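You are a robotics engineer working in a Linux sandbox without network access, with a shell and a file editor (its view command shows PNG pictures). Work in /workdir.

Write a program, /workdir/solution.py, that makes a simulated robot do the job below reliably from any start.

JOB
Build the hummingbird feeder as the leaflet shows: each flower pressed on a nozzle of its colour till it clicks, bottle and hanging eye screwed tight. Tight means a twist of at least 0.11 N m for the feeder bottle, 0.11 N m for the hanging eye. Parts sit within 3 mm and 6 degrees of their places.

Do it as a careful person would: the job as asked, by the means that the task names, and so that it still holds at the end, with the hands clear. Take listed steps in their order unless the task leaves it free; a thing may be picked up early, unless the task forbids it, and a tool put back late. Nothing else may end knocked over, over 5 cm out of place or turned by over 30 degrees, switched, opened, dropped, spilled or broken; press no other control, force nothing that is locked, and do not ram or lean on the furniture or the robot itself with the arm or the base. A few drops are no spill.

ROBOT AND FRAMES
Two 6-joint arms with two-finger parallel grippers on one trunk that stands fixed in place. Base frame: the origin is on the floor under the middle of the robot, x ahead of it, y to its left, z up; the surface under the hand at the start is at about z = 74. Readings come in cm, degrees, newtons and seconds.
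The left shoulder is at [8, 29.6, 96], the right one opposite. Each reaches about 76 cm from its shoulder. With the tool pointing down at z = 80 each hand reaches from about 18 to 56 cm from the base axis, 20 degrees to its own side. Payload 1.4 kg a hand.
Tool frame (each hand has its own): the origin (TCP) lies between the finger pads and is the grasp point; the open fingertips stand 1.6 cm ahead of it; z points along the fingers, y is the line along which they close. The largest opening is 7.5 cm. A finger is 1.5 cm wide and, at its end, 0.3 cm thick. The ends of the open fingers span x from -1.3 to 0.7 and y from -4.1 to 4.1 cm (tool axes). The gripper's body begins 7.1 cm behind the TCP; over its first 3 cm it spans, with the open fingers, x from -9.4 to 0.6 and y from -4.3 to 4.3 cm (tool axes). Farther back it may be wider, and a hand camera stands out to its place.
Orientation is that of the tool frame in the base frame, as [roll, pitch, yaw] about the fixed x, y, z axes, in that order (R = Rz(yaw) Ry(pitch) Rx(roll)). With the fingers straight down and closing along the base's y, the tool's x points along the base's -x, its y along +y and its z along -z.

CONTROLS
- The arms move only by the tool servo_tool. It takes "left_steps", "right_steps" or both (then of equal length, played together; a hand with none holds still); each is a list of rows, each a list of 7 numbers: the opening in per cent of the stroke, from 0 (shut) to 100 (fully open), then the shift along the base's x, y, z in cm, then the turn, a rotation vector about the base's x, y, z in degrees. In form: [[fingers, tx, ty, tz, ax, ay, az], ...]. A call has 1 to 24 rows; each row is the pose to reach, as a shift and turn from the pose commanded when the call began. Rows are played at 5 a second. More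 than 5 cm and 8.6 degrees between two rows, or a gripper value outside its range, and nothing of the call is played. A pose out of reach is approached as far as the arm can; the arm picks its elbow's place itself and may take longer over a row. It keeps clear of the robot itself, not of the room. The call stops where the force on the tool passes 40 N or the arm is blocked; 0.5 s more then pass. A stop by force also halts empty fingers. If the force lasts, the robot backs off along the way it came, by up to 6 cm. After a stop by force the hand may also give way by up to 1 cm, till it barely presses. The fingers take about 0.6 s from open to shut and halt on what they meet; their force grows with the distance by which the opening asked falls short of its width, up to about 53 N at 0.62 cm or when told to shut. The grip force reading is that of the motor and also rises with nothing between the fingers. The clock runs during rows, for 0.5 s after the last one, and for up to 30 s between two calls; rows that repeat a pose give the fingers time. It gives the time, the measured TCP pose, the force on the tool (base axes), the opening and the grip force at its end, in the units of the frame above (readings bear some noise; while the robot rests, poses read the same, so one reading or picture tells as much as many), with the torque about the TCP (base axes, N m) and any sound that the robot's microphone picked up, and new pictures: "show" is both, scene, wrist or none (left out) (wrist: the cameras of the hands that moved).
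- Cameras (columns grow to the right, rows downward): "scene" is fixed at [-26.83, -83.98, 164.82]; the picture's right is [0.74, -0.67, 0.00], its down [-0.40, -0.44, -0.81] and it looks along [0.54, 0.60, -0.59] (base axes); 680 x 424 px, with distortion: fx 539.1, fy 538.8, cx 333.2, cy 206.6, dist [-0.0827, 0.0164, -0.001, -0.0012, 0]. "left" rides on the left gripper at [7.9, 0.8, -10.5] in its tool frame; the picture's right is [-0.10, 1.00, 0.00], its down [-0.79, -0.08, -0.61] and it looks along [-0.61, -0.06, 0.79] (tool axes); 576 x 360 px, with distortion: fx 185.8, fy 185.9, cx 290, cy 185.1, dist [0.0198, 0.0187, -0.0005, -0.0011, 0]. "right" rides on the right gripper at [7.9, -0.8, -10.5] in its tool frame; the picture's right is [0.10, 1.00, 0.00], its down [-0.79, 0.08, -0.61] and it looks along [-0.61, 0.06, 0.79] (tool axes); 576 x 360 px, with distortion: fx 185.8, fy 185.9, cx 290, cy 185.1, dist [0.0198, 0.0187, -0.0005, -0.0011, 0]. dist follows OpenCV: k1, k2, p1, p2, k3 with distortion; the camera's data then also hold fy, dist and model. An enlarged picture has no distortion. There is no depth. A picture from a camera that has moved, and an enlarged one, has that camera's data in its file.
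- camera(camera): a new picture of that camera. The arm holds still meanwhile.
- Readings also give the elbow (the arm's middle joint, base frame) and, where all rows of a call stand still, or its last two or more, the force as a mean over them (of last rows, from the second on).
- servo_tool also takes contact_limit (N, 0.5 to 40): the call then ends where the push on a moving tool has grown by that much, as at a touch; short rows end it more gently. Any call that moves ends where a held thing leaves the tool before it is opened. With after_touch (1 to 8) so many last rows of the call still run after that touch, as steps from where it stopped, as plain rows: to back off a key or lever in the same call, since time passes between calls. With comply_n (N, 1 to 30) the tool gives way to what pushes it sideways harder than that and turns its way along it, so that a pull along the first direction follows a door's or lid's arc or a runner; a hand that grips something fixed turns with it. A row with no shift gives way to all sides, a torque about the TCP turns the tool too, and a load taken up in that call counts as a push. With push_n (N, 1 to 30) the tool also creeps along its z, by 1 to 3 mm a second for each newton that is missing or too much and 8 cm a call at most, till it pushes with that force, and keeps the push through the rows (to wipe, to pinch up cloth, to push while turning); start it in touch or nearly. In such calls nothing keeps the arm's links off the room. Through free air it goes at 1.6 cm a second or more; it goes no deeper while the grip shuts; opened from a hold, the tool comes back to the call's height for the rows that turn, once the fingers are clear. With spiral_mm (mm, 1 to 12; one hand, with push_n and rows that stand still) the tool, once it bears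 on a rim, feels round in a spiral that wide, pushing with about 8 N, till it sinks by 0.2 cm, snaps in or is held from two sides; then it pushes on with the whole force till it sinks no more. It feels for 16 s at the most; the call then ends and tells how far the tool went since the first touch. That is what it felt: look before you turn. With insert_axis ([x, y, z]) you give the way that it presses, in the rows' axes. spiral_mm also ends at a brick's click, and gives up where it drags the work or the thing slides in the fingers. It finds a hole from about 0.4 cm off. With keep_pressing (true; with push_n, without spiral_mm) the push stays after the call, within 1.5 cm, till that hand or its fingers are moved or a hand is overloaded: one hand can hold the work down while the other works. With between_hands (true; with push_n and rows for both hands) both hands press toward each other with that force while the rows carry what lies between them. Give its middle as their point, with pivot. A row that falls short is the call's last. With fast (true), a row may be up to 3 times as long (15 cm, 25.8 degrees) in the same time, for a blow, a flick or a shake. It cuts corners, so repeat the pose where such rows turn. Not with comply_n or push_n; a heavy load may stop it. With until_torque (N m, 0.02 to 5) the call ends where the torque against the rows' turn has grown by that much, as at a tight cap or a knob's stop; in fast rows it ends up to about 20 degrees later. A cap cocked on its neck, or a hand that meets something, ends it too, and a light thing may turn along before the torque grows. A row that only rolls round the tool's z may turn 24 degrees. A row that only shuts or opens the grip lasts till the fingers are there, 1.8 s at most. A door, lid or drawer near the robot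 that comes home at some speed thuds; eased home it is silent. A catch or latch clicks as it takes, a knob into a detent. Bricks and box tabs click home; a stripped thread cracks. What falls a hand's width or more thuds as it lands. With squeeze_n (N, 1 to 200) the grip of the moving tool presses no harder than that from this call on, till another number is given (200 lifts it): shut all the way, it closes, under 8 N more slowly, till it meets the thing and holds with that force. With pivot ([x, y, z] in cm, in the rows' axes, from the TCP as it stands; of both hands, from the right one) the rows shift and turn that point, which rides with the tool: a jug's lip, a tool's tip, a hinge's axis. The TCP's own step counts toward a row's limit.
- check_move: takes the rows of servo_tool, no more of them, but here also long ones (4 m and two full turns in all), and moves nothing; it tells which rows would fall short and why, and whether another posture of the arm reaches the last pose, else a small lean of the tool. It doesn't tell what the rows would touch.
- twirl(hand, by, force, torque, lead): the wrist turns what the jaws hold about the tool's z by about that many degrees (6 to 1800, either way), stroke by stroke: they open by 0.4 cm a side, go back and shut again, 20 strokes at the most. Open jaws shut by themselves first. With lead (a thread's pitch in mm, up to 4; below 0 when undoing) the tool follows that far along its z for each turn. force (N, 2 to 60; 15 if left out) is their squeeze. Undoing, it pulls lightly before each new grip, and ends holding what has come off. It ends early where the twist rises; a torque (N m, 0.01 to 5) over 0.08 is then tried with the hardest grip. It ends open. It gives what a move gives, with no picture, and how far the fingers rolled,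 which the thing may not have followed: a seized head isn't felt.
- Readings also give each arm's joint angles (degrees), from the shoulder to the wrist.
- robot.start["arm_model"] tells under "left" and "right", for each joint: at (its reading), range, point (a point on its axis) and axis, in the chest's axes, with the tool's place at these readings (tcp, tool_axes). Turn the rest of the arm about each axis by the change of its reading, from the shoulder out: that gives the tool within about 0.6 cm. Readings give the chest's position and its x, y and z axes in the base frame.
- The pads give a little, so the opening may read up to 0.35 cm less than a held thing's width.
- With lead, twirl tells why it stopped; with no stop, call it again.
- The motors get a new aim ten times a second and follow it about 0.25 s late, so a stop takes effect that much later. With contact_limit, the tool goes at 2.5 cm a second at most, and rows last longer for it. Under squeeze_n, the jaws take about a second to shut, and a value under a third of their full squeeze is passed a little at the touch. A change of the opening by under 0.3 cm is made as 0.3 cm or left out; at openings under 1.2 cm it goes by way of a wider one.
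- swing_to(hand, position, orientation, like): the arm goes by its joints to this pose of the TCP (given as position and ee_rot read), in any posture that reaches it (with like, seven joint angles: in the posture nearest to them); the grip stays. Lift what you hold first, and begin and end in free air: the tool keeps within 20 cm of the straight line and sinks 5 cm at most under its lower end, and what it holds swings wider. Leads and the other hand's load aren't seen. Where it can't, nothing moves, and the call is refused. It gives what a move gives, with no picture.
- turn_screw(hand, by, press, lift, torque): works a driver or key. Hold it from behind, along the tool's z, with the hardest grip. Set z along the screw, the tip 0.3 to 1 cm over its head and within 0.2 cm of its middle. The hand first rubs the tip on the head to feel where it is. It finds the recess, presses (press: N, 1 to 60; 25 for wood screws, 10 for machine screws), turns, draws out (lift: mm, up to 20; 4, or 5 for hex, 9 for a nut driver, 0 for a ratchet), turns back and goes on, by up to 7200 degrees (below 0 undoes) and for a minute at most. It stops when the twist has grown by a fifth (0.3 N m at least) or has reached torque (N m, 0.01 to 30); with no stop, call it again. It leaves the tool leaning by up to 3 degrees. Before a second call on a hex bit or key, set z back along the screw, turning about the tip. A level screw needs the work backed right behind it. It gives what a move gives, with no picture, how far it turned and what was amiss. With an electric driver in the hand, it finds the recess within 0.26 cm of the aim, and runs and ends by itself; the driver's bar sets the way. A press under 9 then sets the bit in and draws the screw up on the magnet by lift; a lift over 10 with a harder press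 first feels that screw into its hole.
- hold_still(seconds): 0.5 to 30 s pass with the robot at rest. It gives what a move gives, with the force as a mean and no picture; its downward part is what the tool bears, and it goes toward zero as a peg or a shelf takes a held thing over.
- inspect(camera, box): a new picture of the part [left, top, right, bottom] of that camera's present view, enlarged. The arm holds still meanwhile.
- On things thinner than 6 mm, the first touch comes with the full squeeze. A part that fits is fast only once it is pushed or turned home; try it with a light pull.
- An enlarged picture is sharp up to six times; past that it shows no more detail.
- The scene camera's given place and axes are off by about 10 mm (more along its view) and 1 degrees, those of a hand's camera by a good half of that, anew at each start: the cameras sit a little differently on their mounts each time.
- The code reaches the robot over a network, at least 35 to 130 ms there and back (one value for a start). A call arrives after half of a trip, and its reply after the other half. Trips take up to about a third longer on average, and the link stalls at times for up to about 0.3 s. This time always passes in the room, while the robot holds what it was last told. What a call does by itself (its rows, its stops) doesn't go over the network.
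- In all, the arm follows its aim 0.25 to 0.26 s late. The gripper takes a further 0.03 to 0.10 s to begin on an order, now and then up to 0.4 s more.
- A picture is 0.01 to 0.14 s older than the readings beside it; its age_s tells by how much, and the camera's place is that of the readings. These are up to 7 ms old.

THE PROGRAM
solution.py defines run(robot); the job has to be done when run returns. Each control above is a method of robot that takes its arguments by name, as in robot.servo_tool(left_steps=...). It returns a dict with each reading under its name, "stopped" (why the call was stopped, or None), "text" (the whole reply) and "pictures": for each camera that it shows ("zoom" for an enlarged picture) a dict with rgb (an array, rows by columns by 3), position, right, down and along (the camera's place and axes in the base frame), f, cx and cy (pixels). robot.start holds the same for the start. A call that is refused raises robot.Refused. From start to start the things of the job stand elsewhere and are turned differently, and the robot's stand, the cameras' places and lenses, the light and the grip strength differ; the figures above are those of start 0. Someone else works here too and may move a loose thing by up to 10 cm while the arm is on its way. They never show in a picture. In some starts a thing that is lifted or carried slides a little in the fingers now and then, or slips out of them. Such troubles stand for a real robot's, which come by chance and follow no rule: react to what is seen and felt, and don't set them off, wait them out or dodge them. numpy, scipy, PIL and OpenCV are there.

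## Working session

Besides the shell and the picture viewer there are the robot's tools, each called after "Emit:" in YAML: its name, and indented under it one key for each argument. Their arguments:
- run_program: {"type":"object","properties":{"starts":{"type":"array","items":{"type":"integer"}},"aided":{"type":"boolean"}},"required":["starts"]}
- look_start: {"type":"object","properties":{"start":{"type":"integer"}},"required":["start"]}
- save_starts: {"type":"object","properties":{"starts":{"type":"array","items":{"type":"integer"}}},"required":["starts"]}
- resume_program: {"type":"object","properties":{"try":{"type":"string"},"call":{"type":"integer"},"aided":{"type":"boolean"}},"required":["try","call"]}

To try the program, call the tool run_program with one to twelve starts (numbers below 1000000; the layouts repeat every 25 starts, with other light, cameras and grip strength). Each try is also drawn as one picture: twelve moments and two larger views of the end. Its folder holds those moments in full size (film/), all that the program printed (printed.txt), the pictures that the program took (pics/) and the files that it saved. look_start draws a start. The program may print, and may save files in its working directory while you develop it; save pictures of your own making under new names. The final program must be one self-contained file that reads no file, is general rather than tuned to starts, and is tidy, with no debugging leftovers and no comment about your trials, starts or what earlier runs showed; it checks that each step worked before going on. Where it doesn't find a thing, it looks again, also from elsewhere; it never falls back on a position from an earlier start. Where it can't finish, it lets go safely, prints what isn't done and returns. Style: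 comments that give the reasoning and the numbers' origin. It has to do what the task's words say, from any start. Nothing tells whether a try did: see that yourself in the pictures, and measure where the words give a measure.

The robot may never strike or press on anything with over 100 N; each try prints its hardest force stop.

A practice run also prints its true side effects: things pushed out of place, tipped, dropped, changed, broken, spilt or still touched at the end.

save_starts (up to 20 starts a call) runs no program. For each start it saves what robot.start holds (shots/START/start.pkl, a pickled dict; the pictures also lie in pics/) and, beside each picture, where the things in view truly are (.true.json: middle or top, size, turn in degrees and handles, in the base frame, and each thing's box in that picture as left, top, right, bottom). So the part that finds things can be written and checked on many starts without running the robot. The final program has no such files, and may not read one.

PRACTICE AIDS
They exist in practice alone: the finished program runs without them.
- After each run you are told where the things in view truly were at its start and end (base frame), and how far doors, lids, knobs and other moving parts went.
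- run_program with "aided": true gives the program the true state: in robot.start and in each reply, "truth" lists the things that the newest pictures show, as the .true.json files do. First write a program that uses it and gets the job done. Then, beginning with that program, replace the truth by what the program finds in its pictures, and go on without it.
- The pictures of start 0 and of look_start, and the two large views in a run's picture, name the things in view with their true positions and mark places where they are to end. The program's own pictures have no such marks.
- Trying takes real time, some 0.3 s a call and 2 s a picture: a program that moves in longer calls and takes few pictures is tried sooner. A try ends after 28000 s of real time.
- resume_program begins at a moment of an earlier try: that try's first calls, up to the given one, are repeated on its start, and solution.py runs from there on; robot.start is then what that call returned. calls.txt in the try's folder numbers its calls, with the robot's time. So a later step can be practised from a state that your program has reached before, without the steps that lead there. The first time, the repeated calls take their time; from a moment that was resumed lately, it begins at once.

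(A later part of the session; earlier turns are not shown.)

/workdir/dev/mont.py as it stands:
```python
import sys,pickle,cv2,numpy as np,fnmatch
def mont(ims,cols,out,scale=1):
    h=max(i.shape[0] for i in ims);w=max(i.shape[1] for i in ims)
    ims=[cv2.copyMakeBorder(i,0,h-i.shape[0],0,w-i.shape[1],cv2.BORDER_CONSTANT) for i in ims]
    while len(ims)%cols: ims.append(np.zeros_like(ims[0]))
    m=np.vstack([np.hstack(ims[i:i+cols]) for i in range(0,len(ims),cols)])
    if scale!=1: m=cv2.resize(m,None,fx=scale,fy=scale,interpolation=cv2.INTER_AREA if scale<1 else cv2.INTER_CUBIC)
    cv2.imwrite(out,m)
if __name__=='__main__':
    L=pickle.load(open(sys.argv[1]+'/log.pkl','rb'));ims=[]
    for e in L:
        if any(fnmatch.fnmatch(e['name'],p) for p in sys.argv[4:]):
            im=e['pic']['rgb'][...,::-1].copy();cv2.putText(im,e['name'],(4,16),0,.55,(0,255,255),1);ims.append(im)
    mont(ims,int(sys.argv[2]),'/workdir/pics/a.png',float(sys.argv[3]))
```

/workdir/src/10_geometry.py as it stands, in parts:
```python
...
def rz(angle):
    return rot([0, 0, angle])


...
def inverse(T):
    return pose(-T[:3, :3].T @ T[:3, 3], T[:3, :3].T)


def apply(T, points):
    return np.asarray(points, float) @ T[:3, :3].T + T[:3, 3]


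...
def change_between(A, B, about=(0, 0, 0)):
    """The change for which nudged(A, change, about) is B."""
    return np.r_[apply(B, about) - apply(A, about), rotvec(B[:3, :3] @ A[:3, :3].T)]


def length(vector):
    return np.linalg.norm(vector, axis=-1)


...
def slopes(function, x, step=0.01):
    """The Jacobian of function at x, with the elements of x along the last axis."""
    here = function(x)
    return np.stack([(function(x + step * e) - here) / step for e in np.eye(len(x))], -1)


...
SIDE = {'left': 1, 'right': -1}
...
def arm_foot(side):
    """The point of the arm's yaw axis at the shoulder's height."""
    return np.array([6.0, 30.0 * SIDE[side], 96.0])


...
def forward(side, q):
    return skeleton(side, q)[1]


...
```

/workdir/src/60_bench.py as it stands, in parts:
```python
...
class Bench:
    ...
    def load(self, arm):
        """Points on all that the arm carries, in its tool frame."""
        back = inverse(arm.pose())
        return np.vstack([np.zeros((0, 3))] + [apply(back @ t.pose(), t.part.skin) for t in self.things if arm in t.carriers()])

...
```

Emit:
run_program:
  starts: [60,51,55]
  aided: true

```text
start 60: the program ran to its end; ended at 323 s after 308 calls; force stops 0; side effects: none; picture: runs/028_start60/film.png
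truly, at the start (base frame, cm): feeder basin middle [34.2, 1.1, 76.7], turned -49.0 degrees; feeder cover middle [63.6, 5.3, 74.9], turned 80.0 degrees; rain hood middle [63.2, -15.2, 75.7], turned -91.0 degrees; ant cup middle [42.8, -22.2, 75.0], turned -12.0 degrees; yellow feeder flower middle [58.8, 18.0, 75.0], turned -136.0 degrees; white feeder flower middle [32.9, 17.4, 75.0], turned -37.0 degrees; yellow feeder flower middle [56.0, 31.7, 75.0], turned 20.0 degrees; white feeder flower middle [28.5, 37.0, 75.0], turned 98.0 degrees; yellow feeder flower middle [50.8, 41.0, 75.0], turned -179.0 degrees; white feeder flower middle [67.6, 35.3, 75.0], turned 25.0 degrees; feeder bottle middle [38.5, -34.3, 76.8], turned 39.0 degrees; hanging eye middle [51.7, -10.0, 74.9], turned -126.0 degrees; table football ball middle [63.6, -29.8, 76.3], turned 59.0 degrees; small wooden dish middle [63.8, -30.2, 75.4], turned -109.0 degrees
truly, at the end (base frame, cm): feeder basin middle [34.2, 1.1, 76.7], turned -49.0 degrees; feeder cover middle [63.6, 5.3, 74.9], turned 80.0 degrees; rain hood middle [63.2, -15.2, 75.7], turned -91.0 degrees; ant cup middle [42.8, -22.2, 75.0], turned -12.0 degrees; yellow feeder flower middle [58.8, 18.0, 75.0], turned -136.0 degrees; white feeder flower middle [32.9, 17.4, 75.0], turned -37.0 degrees; yellow feeder flower middle [56.0, 31.7, 75.0], turned 20.0 degrees; white feeder flower middle [28.5, 37.0, 75.0], turned 98.0 degrees; yellow feeder flower middle [50.8, 41.0, 75.0], turned -179.0 degrees; white feeder flower middle [67.6, 35.3, 75.0], turned 25.0 degrees; feeder bottle middle [38.5, -34.3, 76.8], turned 39.0 degrees; hanging eye middle [51.7, -10.0, 74.9], turned -126.0 degrees; table football ball middle [63.6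, -29.8, 76.3], turned 59.0 degrees; small wooden dish middle [63.8, -30.2, 75.4], turned -109.0 degrees
   [292] servo_tool None {'right hand out of reach, approached as far as the arm can': 'row 1 (row 1: joint 4 at its end (1 is at the shoulder); short by 0.4 cm and 3.0 degrees)'}
stat {'route': [31.0, 1.0], 'servo_tool': [236.0, 282.0], 'inspect': [65.0, 62.0], 'fit': [474.0, 21.0], 'camera': [7.0, 6.0]} real 380

start 51: the program ran to its end; ended at 325 s after 298 calls; force stops 0; side effects: none; picture: runs/028_start51/film.png
truly, at the start (base frame, cm): feeder basin middle [62.2, -7.7, 76.7], turned -106.0 degrees; feeder cover middle [63.9, 15.2, 74.9], turned 158.0 degrees; rain hood middle [61.2, -27.7, 75.7], turned -99.0 degrees; ant cup middle [45.8, -34.8, 75.0], turned -55.0 degrees; yellow feeder flower middle [35.8, 11.2, 75.0], turned -41.0 degrees; white feeder flower middle [50.1, 17.3, 75.0], turned -37.0 degrees; yellow feeder flower middle [52.2, 8.2, 75.0], turned 4.0 degrees; white feeder flower middle [55.3, 32.7, 75.0], turned -81.0 degrees; yellow feeder flower middle [62.6, 35.7, 75.0], turned 91.0 degrees; white feeder flower middle [53.9, 42.4, 75.0], turned 50.0 degrees; feeder bottle middle [37.6, -3.7, 76.8], turned -157.0 degrees; hanging eye middle [45.3, -15.1, 74.9], turned 149.0 degrees
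truly, at the end (base frame, cm): feeder basin middle [62.2, -7.7, 76.7], turned -106.0 degrees; feeder cover middle [63.9, 15.2, 74.9], turned 158.0 degrees; rain hood middle [61.2, -27.7, 75.7], turned -99.0 degrees; ant cup middle [45.8, -34.8, 75.0], turned -55.0 degrees; yellow feeder flower middle [35.8, 11.2, 75.0], turned -41.0 degrees; white feeder flower middle [50.1, 17.3, 75.0], turned -37.0 degrees; yellow feeder flower middle [52.2, 8.2, 75.0], turned 4.0 degrees; white feeder flower middle [55.3, 32.7, 75.0], turned -81.0 degrees; yellow feeder flower middle [62.6, 35.7, 75.0], turned 91.0 degrees; white feeder flower middle [53.9, 42.4, 75.0], turned 50.0 degrees; feeder bottle middle [37.6, -3.7, 76.8], turned -157.0 degrees; hanging eye middle [45.3, -15.1, 74.9], turned 149.0 degrees; table football ball middle [74.0, -43.1, 76.3], turned 110.0 degrees; small wooden dish middle [74.5, -43.3, 75.4], turned -59.0 degrees
   [151] servo_tool None {'left hand out of reach, approached as far as the arm can': 'row 1 (row 1: joint 4 at its end (1 is at the shoulder); short by 0.4 cm and 3.0 degrees)'}
stat {'route': [30.0, 1.0], 'servo_tool': [234.0, 291.0], 'inspect': [58.0, 52.0], 'fit': [242.0, 13.0], 'camera': [6.0, 5.0]} real 367

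start 55: the program ran to its end; ended at 341 s after 298 calls; force stops 0; side effects: none; picture: runs/028_start55/film.png
truly, at the start (base frame, cm): feeder basin middle [61.2, -4.2, 76.7], turned 86.0 degrees; feeder cover middle [53.9, 34.1, 74.9], turned 80.0 degrees; rain hood middle [59.6, -23.8, 75.7], turned -88.0 degrees; ant cup middle [30.5, -40.3, 75.0], turned -118.0 degrees; yellow feeder flower middle [35.4, 11.4, 75.0], turned -21.0 degrees; white feeder flower middle [29.4, 40.2, 75.0], turned -134.0 degrees; yellow feeder flower middle [37.5, 34.5, 75.0], turned 133.0 degrees; white feeder flower middle [49.5, 52.0, 75.0], turned -120.0 degrees; yellow feeder flower middle [48.8, 21.1, 75.0], turned -90.0 degrees; feeder bottle middle [43.0, 7.3, 76.8], turned 145.0 degrees; hanging eye middle [45.3, -11.4, 74.9], turned 129.0 degrees; table football ball middle [54.6, -37.1, 76.3], turned 80.0 degrees; small wooden dish middle [54.9, -37.5, 75.4], turned -89.0 degrees
truly, at the end (base frame, cm): feeder basin middle [61.2, -4.2, 76.7], turned 86.0 degrees; feeder cover middle [53.9, 34.1, 74.9], turned 80.0 degrees; rain hood middle [59.6, -23.8, 75.7], turned -88.0 degrees; ant cup middle [30.5, -40.3, 75.0], turned -118.0 degrees; yellow feeder flower middle [35.4, 11.4, 75.0], turned -21.0 degrees; white feeder flower middle [29.4, 40.2, 75.0], turned -134.0 degrees; yellow feeder flower middle [37.5, 34.5, 75.0], turned 133.0 degrees; white feeder flower middle [49.5, 52.0, 75.0], turned -120.0 degrees; yellow feeder flower middle [48.8, 21.1, 75.0], turned -90.0 degrees; white feeder flower middle [64.3, 17.9, 75.0], turned -41.0 degrees; feeder bottle middle [43.0, 7.3, 76.8], turned 145.0 degrees; hanging eye middle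 [45.3, -11.4, 74.9], turned 129.0 degrees; table football ball middle [54.6, -37.1, 76.3], turned 80.0 degrees; small wooden dish middle [54.9, -37.5, 75.4], turned -89.0 degrees
   [151] servo_tool None {'left hand out of reach, approached as far as the arm can': 'row 1 (row 1: joint 4 at its end (1 is at the shoulder); short by 0.5 cm and 3.0 degrees)'}
stat {'route': [30.0, 1.0], 'servo_tool': [234.0, 290.0], 'inspect': [58.0, 61.0], 'fit': [464.0, 22.0], 'camera': [6.0, 7.0]} real 385
```

```bash
cd /workdir/dev; cat > g1.py <<'E'
from core import *
for d in sorted(glob.glob('/workdir/runs/028_*')):
    R,Fr=pickle.load(open(d+'/bl.pkl','rb'))
    for side in SIDE:
        r=[k for k in R if k['side']==side]; print(d[-2:],side,'q',np.mean([k['quality'] for k in r]).round(2))
        W=np.array([k['way'] for k in r]); M=np.array([k['mid'] for k in r]); Q=np.array([k['q'] for k in r])
        b=Q[0,0]; M=(M-M.mean(0))@rz(b)
        for j in range(6):
            m=M[4*j:4*j+4]; dd=(m[0]+m[2]-m[1]-m[3])/2
            J=slopes(lambda q:apply(forward(side,q)@inverse(forward(side,Q[0])),r[0]['mid']),Q[0])[:,j]@rz(b)
            print('   j',j,'diff',dd,'per deg',J,'-> play',round(dd@J/(J@J),2),'rep',np.abs(m[0]-m[2]).max().round(2),end=' |' if j%2==0 else '\n')
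        f=[k for k in Fr if k['side']==side]
        for i in range(0,len(f),4):
            L=np.array([k['lag'] for k in f[i:i+4]]); print('     r',f[i]['r'],'slack',np.abs(np.array([1,-1,1,-1])@L)/4,'bias',L.mean(0))
E
python3 g1.py | head -42
```

```text
51 left q 0.85
   j 0 diff [-0.    0.26 -0.07] per deg [0.03 1.04 0.  ] -> play 0.25 rep 0.05 |   j 1 diff [-0.04  0.29 -0.12] per deg [-0.37 -0.   -1.  ] -> play 0.12 rep 0.05
   j 2 diff [-0.02  0.25  0.01] per deg [-0.58 -0.   -0.59] -> play 0.01 rep 0.02 |   j 3 diff [ 0.01  0.31 -0.01] per deg [-0.56 -0.   -0.15] -> play -0.02 rep 0.04
   j 4 diff [0.04 0.16 0.02] per deg [ 0.01  0.44 -0.03] -> play 0.37 rep 0.22 |   j 5 diff [-0.02  0.1  -0.05] per deg [ 0.02 -0.12  0.01] -> play -0.89 rep 0.24
     r 24 slack [0.3  0.65 0.65 0.48 0.44 0.35] bias [-0.03 -0.23  0.13 -0.08 -0.01  0.01]
     r 32 slack [0.24 0.62 0.54 0.33 0.56 0.24] bias [ 0.05 -0.09 -0.02  0.04 -0.06 -0.09]
     r 40 slack [0.13 0.91 0.62 0.4  0.39 0.3 ] bias [ 0.03 -0.17  0.21 -0.1   0.06 -0.08]
     r 46 slack [0.18 0.81 0.51 0.22 0.49 0.26] bias [ 0.05 -0.17  0.18 -0.24  0.02 -0.04]
     r 52 slack [0.16 1.11 0.78 0.64 0.56 0.36] bias [-0.02 -0.22 -0.1  -0.06  0.07 -0.08]
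     r 58 slack [0.23 1.17 0.99 0.74 0.59 0.39] bias [ 0.1  -0.11 -0.16 -0.09 -0.14 -0.12]
     r 63 slack [0.16 0.93 0.61 0.43 0.39 0.31] bias [ 0.03  0.08 -0.32  0.04 -0.11 -0.  ]
     r 34 slack [0.24 0.52 0.39 0.28 0.51 0.28] bias [ 1.54  1.54 -2.15  1.9  -1.22  1.09]
     r 34 slack [0.18 0.37 0.5  0.34 0.35 0.43] bias [-0.09 -0.42 -0.76  0.84 -0.06  0.18]
51 right q 0.86
   j 0 diff [ 0.02  0.29 -0.02] per deg [-0.    0.95  0.  ] -> play 0.3 rep 0.09 |   j 1 diff [-0.03  0.09 -0.11] per deg [-0.37  0.   -0.91] -> play 0.11 rep 0.23
   j 2 diff [-0.01  0.24 -0.03] per deg [-0.62  0.   -0.52] -> play 0.03 rep 0.06 |   j 3 diff [-0.04 -0.13 -0.01] per deg [-0.57  0.   -0.09] -> play 0.07 rep 0.03
   j 4 diff [-0.03 -0.08 -0.05] per deg [-0.    0.43  0.  ] -> play -0.2 rep 0.13 |   j 5 diff [-0.03 -0.06 -0.05] per deg [ 0.   -0.11 -0.  ] -> play 0.48 rep 0.12
     r 24 slack [0.27 0.53 0.4  0.37 0.42 0.41] bias [-0.21 -0.49 -1.59  1.48  0.01  0.08]
     r 32 slack [0.22 0.74 0.51 0.34 0.41 0.33] bias [-0.15 -0.51 -1.48  1.26 -0.03 -0.  ]
     r 40 slack [0.15 0.83 0.44 0.31 0.45 0.3 ] bias [-0.11 -0.3  -1.88  1.33  0.07 -0.06]
     r 46 slack [0.17 0.82 0.54 0.39 0.39 0.43] bias [-0.16  0.17 -2.45  1.66  0.12 -0.06]
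     r 52 slack [0.2  0.83 0.42 0.45 0.42 0.53] bias [-0.16 -0.07 -1.83  1.13  0.15 -0.16]
     r 58 slack [0.21 0.82 0.44 0.42 0.36 0.38] bias [-0.16 -0.13 -1.71  1.11  0.08 -0.18]
     r 63 slack [0.16 0.82 0.35 0.41 0.26 0.49] bias [-0.14 -0.29 -1.39  0.96  0.09 -0.17]
     r 34 slack [0.25 0.74 0.47 0.31 0.42 0.4 ] bias [-0.09  0.16 -1.34  1.24  0.03 -0.1 ]
     r 34 slack [0.19 0.48 0.51 0.49 0.18 0.43] bias [-0.22 -0.64 -0.93  1.65  0.13 -0.21]
55 left q 0.83
   j 0 diff [ 0.02  0.27 -0.03] per deg [0.01 0.82 0.  ] -> play 0.33 rep 0.04 |   j 1 diff [-0.03 -0.06 -0.07] per deg [-0.37  0.   -0.79] -> play 0.09 rep 0.08
   j 2 diff [ 0.02 -0.01  0.05] per deg [-0.65  0.   -0.42] -> play -0.05 rep 0.07 |   j 3 diff [-0.02 -0.01  0.  ] per deg [-0.58  0.    0.01] -> play 0.04 rep 0.03
   j 4 diff [0.   0.04 0.02] per deg [ 0.    0.44 -0.01] -> play 0.1 rep 0.05 |   j 5 diff [ 0.02 -0.01  0.03] per deg [ 0.01 -0.08  0.  ] -> play 0.2 rep 0.14
     r 24 slack [0.36 0.55 0.46 0.37 0.47 0.35] bias [-0.48  0.   -1.    0.38 -0.48  0.24]
     r 32 slack [0.18 0.66 0.48 0.27 0.31 0.37] bias [-0.22 -0.06 -0.93  0.25 -0.57  0.03]
     r 40 slack [0.11 0.79 0.51 0.29 0.34 0.44] bias [-0.28  0.28 -1.46  0.39 -0.54  0.11]
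     r 46 slack [0.24 0.49 0.09 0.06 0.46 0.32] bias [-0.4  -0.07 -0.78  0.43 -0.37  0.27]
     r 52 slack [0.27 1.11 0.83 0.71 0.36 0.51] bias [-0.53 -0.46  0.09 -0.01 -0.32  0.48]
     r 58 slack [0.17 0.84 0.52 0.42 0.31 0.51] bias [-0.41 -0.41  0.07 -0.08 -0.33  0.3 ]
     r 63 slack [0.22 0.88 0.64 0.4  0.36 0.52] bias [-0.45 -0.29 -0.32  0.04 -0.21  0.28]
     r 34 slack [0.32 0.28 0.24 0.21 0.5  0.23] bias [ 0.84  1.95 -3.86  3.3  -1.6   1.86]
     r 34 slack [0.3  0.33 0.73 0.71 0.31 0.55] bias [-0.81 -0.22 -1.22  0.51 -0.16  0.7 ]
55 right q 0.86
   j 0 diff [ 0.05  0.29 -0.02] per deg [0.02 0.92 0.  ] -> play 0.32 rep 0.06 |   j 1 diff [-0.03  0.15 -0.1 ] per deg [-0.37 -0.   -0.88] -> play 0.11 rep 0.23
   j 2 diff [ 0.03 -0.09  0.01] per deg [-0.64 -0.   -0.52] -> play -0.03 rep 0.05 |   j 3 diff [ 0.    0.06 -0.01] per deg [-0.57 -0.   -0.08] -> play -0.0 rep 0.03
```

```bash
cd /workdir/dev; cat > g2.py <<'E'
from core import *
def jac(side,q):
    T=forward(side,q); return slopes(lambda x:change_between(T,forward(side,x)),q)
def tau(k):
    J=jac(k['side'],k['q']); return np.degrees(J[:3].T@k['F']/100)+J[3:].T@k['Tq']
for d in sorted(glob.glob('/workdir/runs/028_*')):
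    R,Fr=pickle.load(open(d+'/bl.pkl','rb'))
    for side in SIDE:
        f=[k for k in Fr if k['side']==side][:28]; L=np.array([k['lag'] for k in f]); Tq=np.array([tau(k) for k in f])
        Lc=L-np.repeat(L.reshape(-1,4,6).mean(1),4,0); Tc=Tq-np.repeat(Tq.reshape(-1,4,6).mean(1),4,0)
        g=(Lc*Tc).sum(0)/(Tc*Tc).sum(0); print(d[-2:],side,'K',np.degrees(1/g),'res',(Lc-g*Tc).std(0),'mean tau lag',(Tq*g).mean(0),'offset',(L-Tq*g).mean(0),'sd',(L-Tq*g).std(0))
        r=[k for k in R if k['side']==side]; M=np.array([k['mid'] for k in r]); Q=np.array([k['q'] for k in r]); M=(M-M.mean(0))@rz(Q[0,0])
        lat=M[:,1]/length((r[0]['mid']-arm_foot(side))[:2])*57.3
        if d[-2:]!='60':
            print('  lat ',lat[:16].round(2)); print('  way ',np.array([k['way'][0] for k in r])[:16]); print('  q0  ',(Q[:,0]-Q[:,0].mean())[:16]); print('  tau ',np.array([tau(k)[0] for k in r])[:16])
E
python3 g2.py
```

```text
51 left K [ -92.27   47.82 -146.02  184.66   28.54  -10.98] res [0.14 0.43 0.33 0.28 0.49 0.2 ] mean tau lag [ 0.07  0.17 -0.02 -0.01 -0.05  0.03] offset [-0.04 -0.3   0.   -0.06  0.03 -0.09] sd [0.17 0.45 0.37 0.29 0.51 0.21]
  lat  [ 0.17 -0.1   0.12 -0.11  0.13 -0.11  0.18 -0.14  0.14 -0.1   0.12 -0.12  0.15 -0.14  0.17 -0.14]
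  way  [ 1. -1.  1. -1.  1. -1.  1. -1.  1. -1.  1. -1.  1. -1.  1. -1.]
  q0   [ 0.02 -0.02  0.26 -0.19  0.11 -0.13  0.14 -0.14  0.17 -0.09  0.19 -0.12  0.12 -0.1   0.13 -0.13]
  tau  [-0.33  0.28 -0.08  0.86 -0.56 -0.05 -0.14  0.05  0.04  0.19  0.06  0.26 -0.52 -0.27 -0.35  0.12]
51 right K [-117.27   61.25 -204.2   202.76  399.41   -8.79] res [0.17 0.44 0.27 0.24 0.4  0.21] mean tau lag [ 0.06  0.05  0.   -0.   -0.01  0.01] offset [-0.21 -0.28 -1.76  1.28  0.08 -0.08] sd [0.18 0.49 0.42 0.33 0.4  0.26]
  lat  [ 0.21 -0.12  0.15 -0.12 -0.11 -0.1   0.13 -0.06  0.17 -0.07  0.18 -0.08 -0.07  0.21 -0.05 -0.06]
  way  [ 1. -1.  1. -1. -1. -1.  1. -1.  1. -1.  1. -1. -1.  1. -1. -1.]
  q0   [-0.12  0.04  0.08  0.03 -0.06 -0.13  0.16 -0.09  0.17 -0.08  0.17 -0.05 -0.09  0.21 -0.05 -0.07]
  tau  [-0.37  0.22  0.17 -0.35  0.47  0.03 -0.05  0.01 -0.12  0.47 -0.58 -0.06 -0.   -0.12 -0.4   0.11]
55 left K [-141.15   67.5  -205.58  242.09   29.58   -6.43] res [0.18 0.37 0.39 0.32 0.34 0.4 ] mean tau lag [ 0.02  0.04  0.01 -0.01 -0.02  0.06] offset [-0.42 -0.18 -0.63  0.21 -0.38  0.18] sd [0.2  0.47 0.67 0.38 0.38 0.41]
  lat  [ 0.19 -0.16  0.21 -0.1  -0.15  0.03 -0.05 -0.09 -0.04  0.08  0.05 -0.04 -0.03 -0.05  0.01  0.06]
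  way  [ 1. -1.  1. -1. -1.  1.  1.  1.  1.  1.  1.  1.  1.  1.  1.  1.]
  q0   [-0.13  0.2   0.02  0.47 -0.12  0.02 -0.09 -0.09 -0.06  0.06 -0.03 -0.06 -0.05 -0.02 -0.03  0.05]
  tau  [-0.5   0.05 -0.2   0.77  0.28  0.   -0.08  0.23 -0.01 -0.18 -0.21  0.16 -0.31 -0.11 -0.48  0.25]
55 right K [-435.09   45.04 -127.19  141.92  -49.12   -7.56] res [0.16 0.35 0.22 0.23 0.39 0.21] mean tau lag [ 0.01  0.14 -0.01 -0.01  0.01  0.05] offset [ 0.5   1.53 -2.34  0.78 -0.32 -0.6 ] sd [0.18 0.44 0.92 0.69 0.46 0.3 ]
  lat  [ 0.16 -0.11  0.23 -0.13  0.22 -0.09 -0.03 -0.05 -0.03 -0.04 -0.03  0.18 -0.   -0.07  0.04 -0.02]
  way  [ 1. -1.  1. -1.  1. -1. -1. -1. -1. -1. -1.  1. -1. -1. -1. -1.]
  q0   [ 0.06 -0.22 -0.05 -0.14  0.22 -0.04 -0.06 -0.04 -0.05 -0.02 -0.09  0.22  0.01 -0.04 -0.01  0.  ]
  tau  [-0.32  0.25  0.26 -0.15 -0.14 -0.15 -0.23  0.4  -0.2  -0.09  0.05 -0.32  0.02 -0.1  -0.27  0.31]
60 left K [-115.5    54.4  -140.48  149.23   43.69   -9.5 ] res [0.2  0.48 0.36 0.29 0.41 0.33] mean tau lag [ 0.01  0.27 -0.09  0.05  0.01  0.11] offset [-0.21 -0.27  0.09 -0.63  0.44  0.33] sd [0.22 0.58 0.52 0.37 0.43 0.37]
60 right K [-118.13   72.93 -291.8   296.85   22.09   -5.18] res [0.17 0.5  0.48 0.37 0.48 0.34] mean tau lag [ 0.01  0.01  0.   -0.    0.01  0.13] offset [-0.35  0.49  0.25 -1.   -0.61 -0.28] sd [0.21 0.59 0.65 0.45 0.49 0.38]
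```

```bash
cd /workdir; for s in 51 53; do grep -E "^   \[[0-9]+\] [lr] n" runs/026_start$s/log.txt | head -42 | awk '{print}' | sed -E 's/ F\[.*//; s/ +/ /g' | paste - - | cut -c1-170; echo; done
```

```text
 [1] l n12 at[15.92 54.94 98.83] off[ 0.05 -0.24 -0.05]	 [2] r n18 at[ 15.77 -55.05 99. ] off[ 0.16 -0.33 -0.17]
 [9] r n21 at[33.61 -6.61 96.8 ] off[-0.03 -0.31 0.07]	 [10] r n1 at[33.27 -5.99 96.5 ] off[-0. -0.09 0.11]
 [11] r n2 at[34.05 -6.65 96.73] off[ 0.04 0.06 -0.37]	 [12] r n2 at[33.21 -5.97 96.52] off[-0.06 -0.07 0.13]
 [13] r n2 at[34.06 -6.61 96.74] off[ 0.05 0.1 -0.36]	 [14] r n3 at[34.07 -6.63 96.73] off[ 0.06 0.08 -0.37]
 [16] r n3 at[34.05 -6.64 96.75] off[ 0.04 0.08 -0.35]	 [19] r n9 at[ 47.75 -26.51 99. ] off[-0.2 0.21 0.18]
 [21] r n9 at[ 36.73 -44.41 97.02] off[ 0.3 0.11 -0.39]	 [23] r n9 at[ 15.9 -55.14 99.1 ] off[ 0.06 -0.1 -0.15]
 [24] l n21 at[33.66 6.55 97.01] off[-0.07 0.17 0.16]	 [25] l n1 at[34.05 6.85 96.7 ] off[-0.04 0.04 0.14]
 [26] l n2 at[33.49 5.88 96.85] off[ 0.1 -0.07 -0.33]	 [27] l n2 at[34.05 6.94 96.75] off[-0.04 0.13 0.19]
 [28] l n2 at[33.47 5.84 96.88] off[ 0.08 -0.11 -0.3 ]	 [29] l n3 at[33.48 5.86 96.88] off[ 0.09 -0.09 -0.3 ]
 [31] l n3 at[33.48 5.93 96.89] off[ 0.09 -0.02 -0.29]	 [34] l n10 at[47.84 26.44 98.97] off[-0.08 0.13 0.19]
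 [36] l n8 at[36.71 44.36 97.16] off[ 0.33 0.03 -0.22]	 [38] l n9 at[16.04 55.18 98.92] off[ 0.2 0.16 -0.2 ]
 [40] r n36 at[34.11 -5.43 81.68] off[0.19 0.13 0.28]	 [42] r n3 at[34.31 -5.44 81.78] off[-0.24 -0.16 -0.04]
 [43] r n7 at[36.18 -4.67 76.94] off[-0.35 -0.18 0.02]	 [44] r n3 at[36.18 -4.69 76.87] off[-0.35 -0.2 -0.05]
 [45] r n7 at[34. -5.63 81.8 ] off[ 0.04 -0.06 -0.41]	 [47] r n24 at[ 34.29 -33.84 85.19] off[ 0.07 0.38 -0.11]
 [50] r n4 at[ 33.92 -33.88 84.47] off[ 0.39 -0.09 0.31]	 [51] r n5 at[ 33.85 -34.02 83.28] off[0.33 0.15 0.6 ]
 [52] r n2 at[ 33.77 -34.08 83.35] off[ 0.23 0.08 -0.46]	 [53] r n3 at[ 33.65 -34.09 83.36] off[ 0.11 0.07 -0.45]
 [54] r n5 at[ 34.61 -33.11 86.62] off[-0.13 -0.26 -0.6 ]	 [57] r n36 at[61.19 -9.33 82.74] off[ 0.16 -0.21 0.59]
 [60] r n23 at[59.78 -9.33 81.68] off[-0.28 -0.21 -0.93]	 [62] r n4 at[60.25 -9.2 82.71] off[-0.23 0.17 0.66]
 [63] r n5 at[60.16 -9.16 82.29] off[-0.26 0.21 0.5 ]	 [67] r n4 at[60.19 -8.86 82.17] off[0.17 0.01 0.46]
 [69] r n5 at[60.29 -8.98 82.62] off[-0.1 0.22 0.76]	 [70] r n5 at[60.42 -8.89 82.4 ] off[0.1 0.29 0.73]
 [71] r n5 at[60.02 -9.03 82.07] off[-0.15 0.17 0.45]	 [72] r n5 at[60.25 -8.86 82.62] off[-0. 0.29 0.86]

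 [1] l n15 at[15.75 54.91 98.94] off[ 0.15 0.19 -0.23]	 [2] r n17 at[ 15.87 -55. 98.96] off[ 0.26 -0.28 -0.22]
 [9] r n21 at[33.5 -6.74 96.94] off[-0.2 -0.38 0.2 ]	 [10] r n1 at[33.24 -6.07 96.6 ] off[-0.09 -0.1 0.2 ]
 [11] r n2 at[34.16 -6.74 96.81] off[ 0.09 0.04 -0.3 ]	 [12] r n2 at[33.24 -6.14 96.69] off[-0.09 -0.17 0.29]
 [13] r n2 at[34.17 -6.71 96.81] off[ 0.1 0.07 -0.3 ]	 [14] r n3 at[34.13 -6.75 96.8 ] off[ 0.06 0.03 -0.31]
 [16] r n3 at[34.11 -6.77 96.8 ] off[ 0.04 0.01 -0.31]	 [19] r n9 at[ 47.83 -26.45 98.81] off[-0.39 0.15 0.09]
 [21] r n8 at[ 36.79 -44.41 97.09] off[ 0.3 0.04 -0.32]	 [23] r n9 at[ 16.04 -54.97 99.12] off[ 0.22 0. -0.1 ]
 [24] l n22 at[33.45 6.56 96.78] off[-0.25 0.3 0.05]	 [25] l n1 at[34.01 6.8 96.48] off[-0.04 0.11 0.04]
 [26] l n2 at[33.42 5.83 96.74] off[ 0.07 -0. -0.33]	 [27] l n2 at[34.01 6.82 96.57] off[-0.04 0.13 0.13]
 [28] l n2 at[33.4 5.81 96.8 ] off[ 0.05 -0.02 -0.27]	 [29] l n3 at[33.38 5.79 96.8 ] off[ 0.03 -0.04 -0.27]
 [31] l n3 at[33.38 5.8 96.8 ] off[ 0.03 -0.03 -0.27]	 [34] l n10 at[47.73 26.34 98.92] off[-0.2 0.05 0.08]
 [36] l n8 at[36.76 44.44 97.12] off[ 0.35 0.05 -0.29]	 [38] l n16 at[39.48 1.84 82.32] off[0.12 0.27 0.36]
 [40] l n5 at[39.01 2.16 81.92] off[0.37 0.23 0.41]	 [41] l n5 at[39.27 1.97 82.38] off[0.53 0.16 0.67]
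 [42] l n7 at[38.34 1.04 77.38] off[0.51 0.09 0.63]	 [43] l n3 at[38.19 1. 77.04] off[0.35 0.05 0.29]
 [44] l n8 at[39.17 1.93 82.07] off[-0.33 0.1 -1.26]	 [47] l n27 at[ 33.58 -35.52 83.9 ] off[0.09 0.11 0.5 ]
 [50] l n5 at[ 34.03 -35.73 83.75] off[ 0.58 -0.11 1.17]	 [51] l n3 at[ 33.83 -35.81 82.2 ] off[0.42 0.31 0.13]
 [52] l n2 at[ 33.79 -36.02 82.47] off[0.43 0.18 0.34]	 [53] l n3 at[ 33.8 -35.96 82.37] off[0.44 0.24 0.24]
 [54] l n5 at[ 32.96 -34.5 85.71] off[ 0.46 -0.16 -0.44]	 [58] l n60 at[16.27 54.04 99.8 ] off[0.57 0.04 0.39]
 [60] r n30 at[59.19 -7.88 82.12] off[-0.23 -0.41 0.3 ]	 [64] r n6 at[56.63 0.64 82.23] off[ 0.39 -0.19 0.98]
 [66] r n3 at[56.69 0.8 82.44] off[-0.01 -0.23 0.52]	 [67] r n5 at[56.67 0.7 82.31] off[ 0.03 -0.3 0.47]
 [68] r n5 at[57.46 1.54 78.57] off[ 0.17 -0.22 0.57]	 [69] r n3 at[57.58 1.62 78.59] off[ 0.28 -0.15 0.59]
 [70] r n6 at[56.01 0.4 81.35] off[-0.51 -0.23 -1.51]	 [72] r n24 at[30.55 -7.93 80.78] off[-0.14 -0.3 -0.57]
```

```bash
cd /workdir; cat > solution.py <<'E'
def run(robot):
    g=0
    def step(dz,dx=0,dy=0):
        r=robot.servo_tool(left_steps=[[0,dx/2,dy/2,dz/2,0,0,0],[0,dx,dy,dz,0,0,0]],show='wrist')
        t=[(k['name'][:6],k['centre'][2],k['tilt']) for k in r['truth'] if 'cover' in k['name'] or 'yellow' in k['name'] and k['centre'][2]>76]
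        print(r['left_position'],r['left_force'][2],r.get('heard'),t)
        return r
    for k in range(7): step(-.4)
    for k in range(6): r=step(-.7,-.2,.1)
    print(r['text'][:600])
    for k in range(4): step(2.2,.3,-.15)
E
```

```text
(no output)
```

Emit:
resume_program:
  try: "026_start60"
  call: 121
  aided: true

```text
start 60: the program ran to its end; ended at 183 s after 17 calls; force stops 0; side effects: feeder flower is still touched; picture: runs/029_start60/film.png
truly, at the start (base frame, cm): feeder basin middle [34.2, 1.1, 76.7], turned -49.0 degrees; feeder cover middle [63.6, 5.3, 74.9], turned 80.0 degrees; rain hood middle [63.2, -15.2, 75.7], turned -91.0 degrees; ant cup middle [42.8, -22.2, 75.0], turned -12.0 degrees; yellow feeder flower middle [58.8, 18.0, 75.0], turned -136.0 degrees; white feeder flower middle [32.9, 17.4, 75.0], turned -37.0 degrees; yellow feeder flower middle [56.0, 31.7, 75.0], turned 20.0 degrees; white feeder flower middle [28.5, 37.0, 75.0], turned 98.0 degrees; yellow feeder flower middle [50.8, 41.0, 75.0], turned -179.0 degrees; white feeder flower middle [67.6, 35.3, 75.0], turned 25.0 degrees; feeder bottle middle [38.5, -34.3, 76.8], turned 39.0 degrees; hanging eye middle [51.7, -10.0, 74.9], turned -126.0 degrees; table football ball middle [63.6, -29.8, 76.3], turned 59.0 degrees; small wooden dish middle [63.8, -30.2, 75.4], turned -109.0 degrees
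truly, at the end (base frame, cm): feeder basin middle [28.6, -6.3, 76.7], turned -65.0 degrees; feeder cover middle [28.5, -6.2, 77.5], turned 36.0 degrees; rain hood middle [63.2, -15.2, 75.7], turned -91.0 degrees; ant cup middle [42.8, -22.2, 75.0], turned -12.0 degrees; yellow feeder flower middle [58.8, 18.0, 75.0], turned -136.0 degrees; white feeder flower middle [32.9, 17.4, 75.0], turned -37.0 degrees; yellow feeder flower middle [56.0, 31.7, 75.0], turned 20.0 degrees; white feeder flower middle [28.5, 37.0, 75.0], turned 98.0 degrees; yellow feeder flower middle [33.1, -8.5, 81.2], turned 127.0 degrees; white feeder flower middle [67.6, 35.3, 75.0], turned 25.0 degrees; feeder bottle middle [38.5, -34.3, 76.8], turned 39.0 degrees; hanging eye middle [51.7, -10.0, 74.9], turned -126.0 degrees; table football ball middle [63.6, -29.8, 76.3], turned 59.0 degrees; small wooden dish middle [63.8, -30.2, 75.4], turned -109.0 degrees; corner post middle [40.3, -84.4, 80.3], turned 0.0 degrees
[32.73, -9.24, 81.57] 1.0 None [('feeder', 77.5, 0), ('yellow', 79.2, 0)]
[32.72, -9.27, 81.21] 1.6 None [('feeder', 77.5, 0), ('yellow', 78.8, 0)]
[32.76, -9.31, 80.92] 2.7 None [('feeder', 77.5, 0), ('yellow', 78.5, 0)]
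[32.74, -9.32, 80.46] 2.5 None [('feeder', 77.5, 0), ('yellow', 78.1, 0)]
[32.75, -9.35, 80.42] 4.0 None [('feeder', 77.5, 0), ('yellow', 78.1, 0)]
[32.74, -9.34, 80.4] 5.5 None [('feeder', 77.5, 0), ('yellow', 78.1, 0)]
[32.72, -9.36, 80.4] 6.8 None [('feeder', 77.5, 0), ('yellow', 78.1, 0)]
[32.69, -9.36, 80.36] 8.5 None [('feeder', 77.5, 0), ('yellow', 78.1, 0)]
[32.67, -9.36, 80.34] 9.8 None [('feeder', 77.5, 0), ('yellow', 78.0, 0)]
[32.63, -9.37, 80.26] 13.2 None [('feeder', 77.5, 0), ('yellow', 78.0, 0)]
[32.6, -9.39, 80.22] 14.7 None [('feeder', 77.5, 0), ('yellow', 78.0, 0)]
[32.61, -9.38, 80.2] 16.6 None [('feeder', 77.5, 0), ('yellow', 78.0, 0)]
[32.56, -9.4, 80.15] 18.6 None [('feeder', 77.5, 0), ('yellow', 78.0, 0)]
clock: 179.0
left_position: [32.56, -9.4, 80.15]
left_ee_rot: [-179.5, 4.5, 127.0]
left_force: [2.8, -0.6, 18.6]
left_torque: [-0.01, 0.08, -0.06]
left_finger_gap: 2.95
left_finger_force: 32.7
left_joint angles: [55.7, 61.3, 0.0, 52.1, 62.1, 89.7, 2.6]
left_elbow: [20.19, 9.19, 108.71]
right_position: [16.07, -56.08, 99.47]
right_ee_rot: [-178.9, 0.0, 108.1]
right_force: [0.5, -0.8, 0.6]
right_torque: [0.03, 0.01, 0.04]
right_finger_gap: 2.54
right_finger_force: 0.0
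right_joint angles: [-68.7, 11.4, 0.0, 88.7, 80.0, 91.1, 3.2]
right_elbow: [8.58, -36.69, 121.89]
left joints allow a turn about 
[32.62, -9.4, 80.24] 9.8 None [('feeder', 77.5, 0), ('yellow', 78.1, 0)]
[32.61, -9.27, 80.38] 3.1 None [('feeder', 77.5, 0), ('yellow', 78.1, 1)]
[32.42, -8.88, 81.17] 0.5 None [('feeder', 77.5, 0), ('yellow', 78.8, 3)]
[32.63, -9.16, 83.54] -0.8 None [('feeder', 77.5, 0), ('yellow', 81.2, 4)]
```

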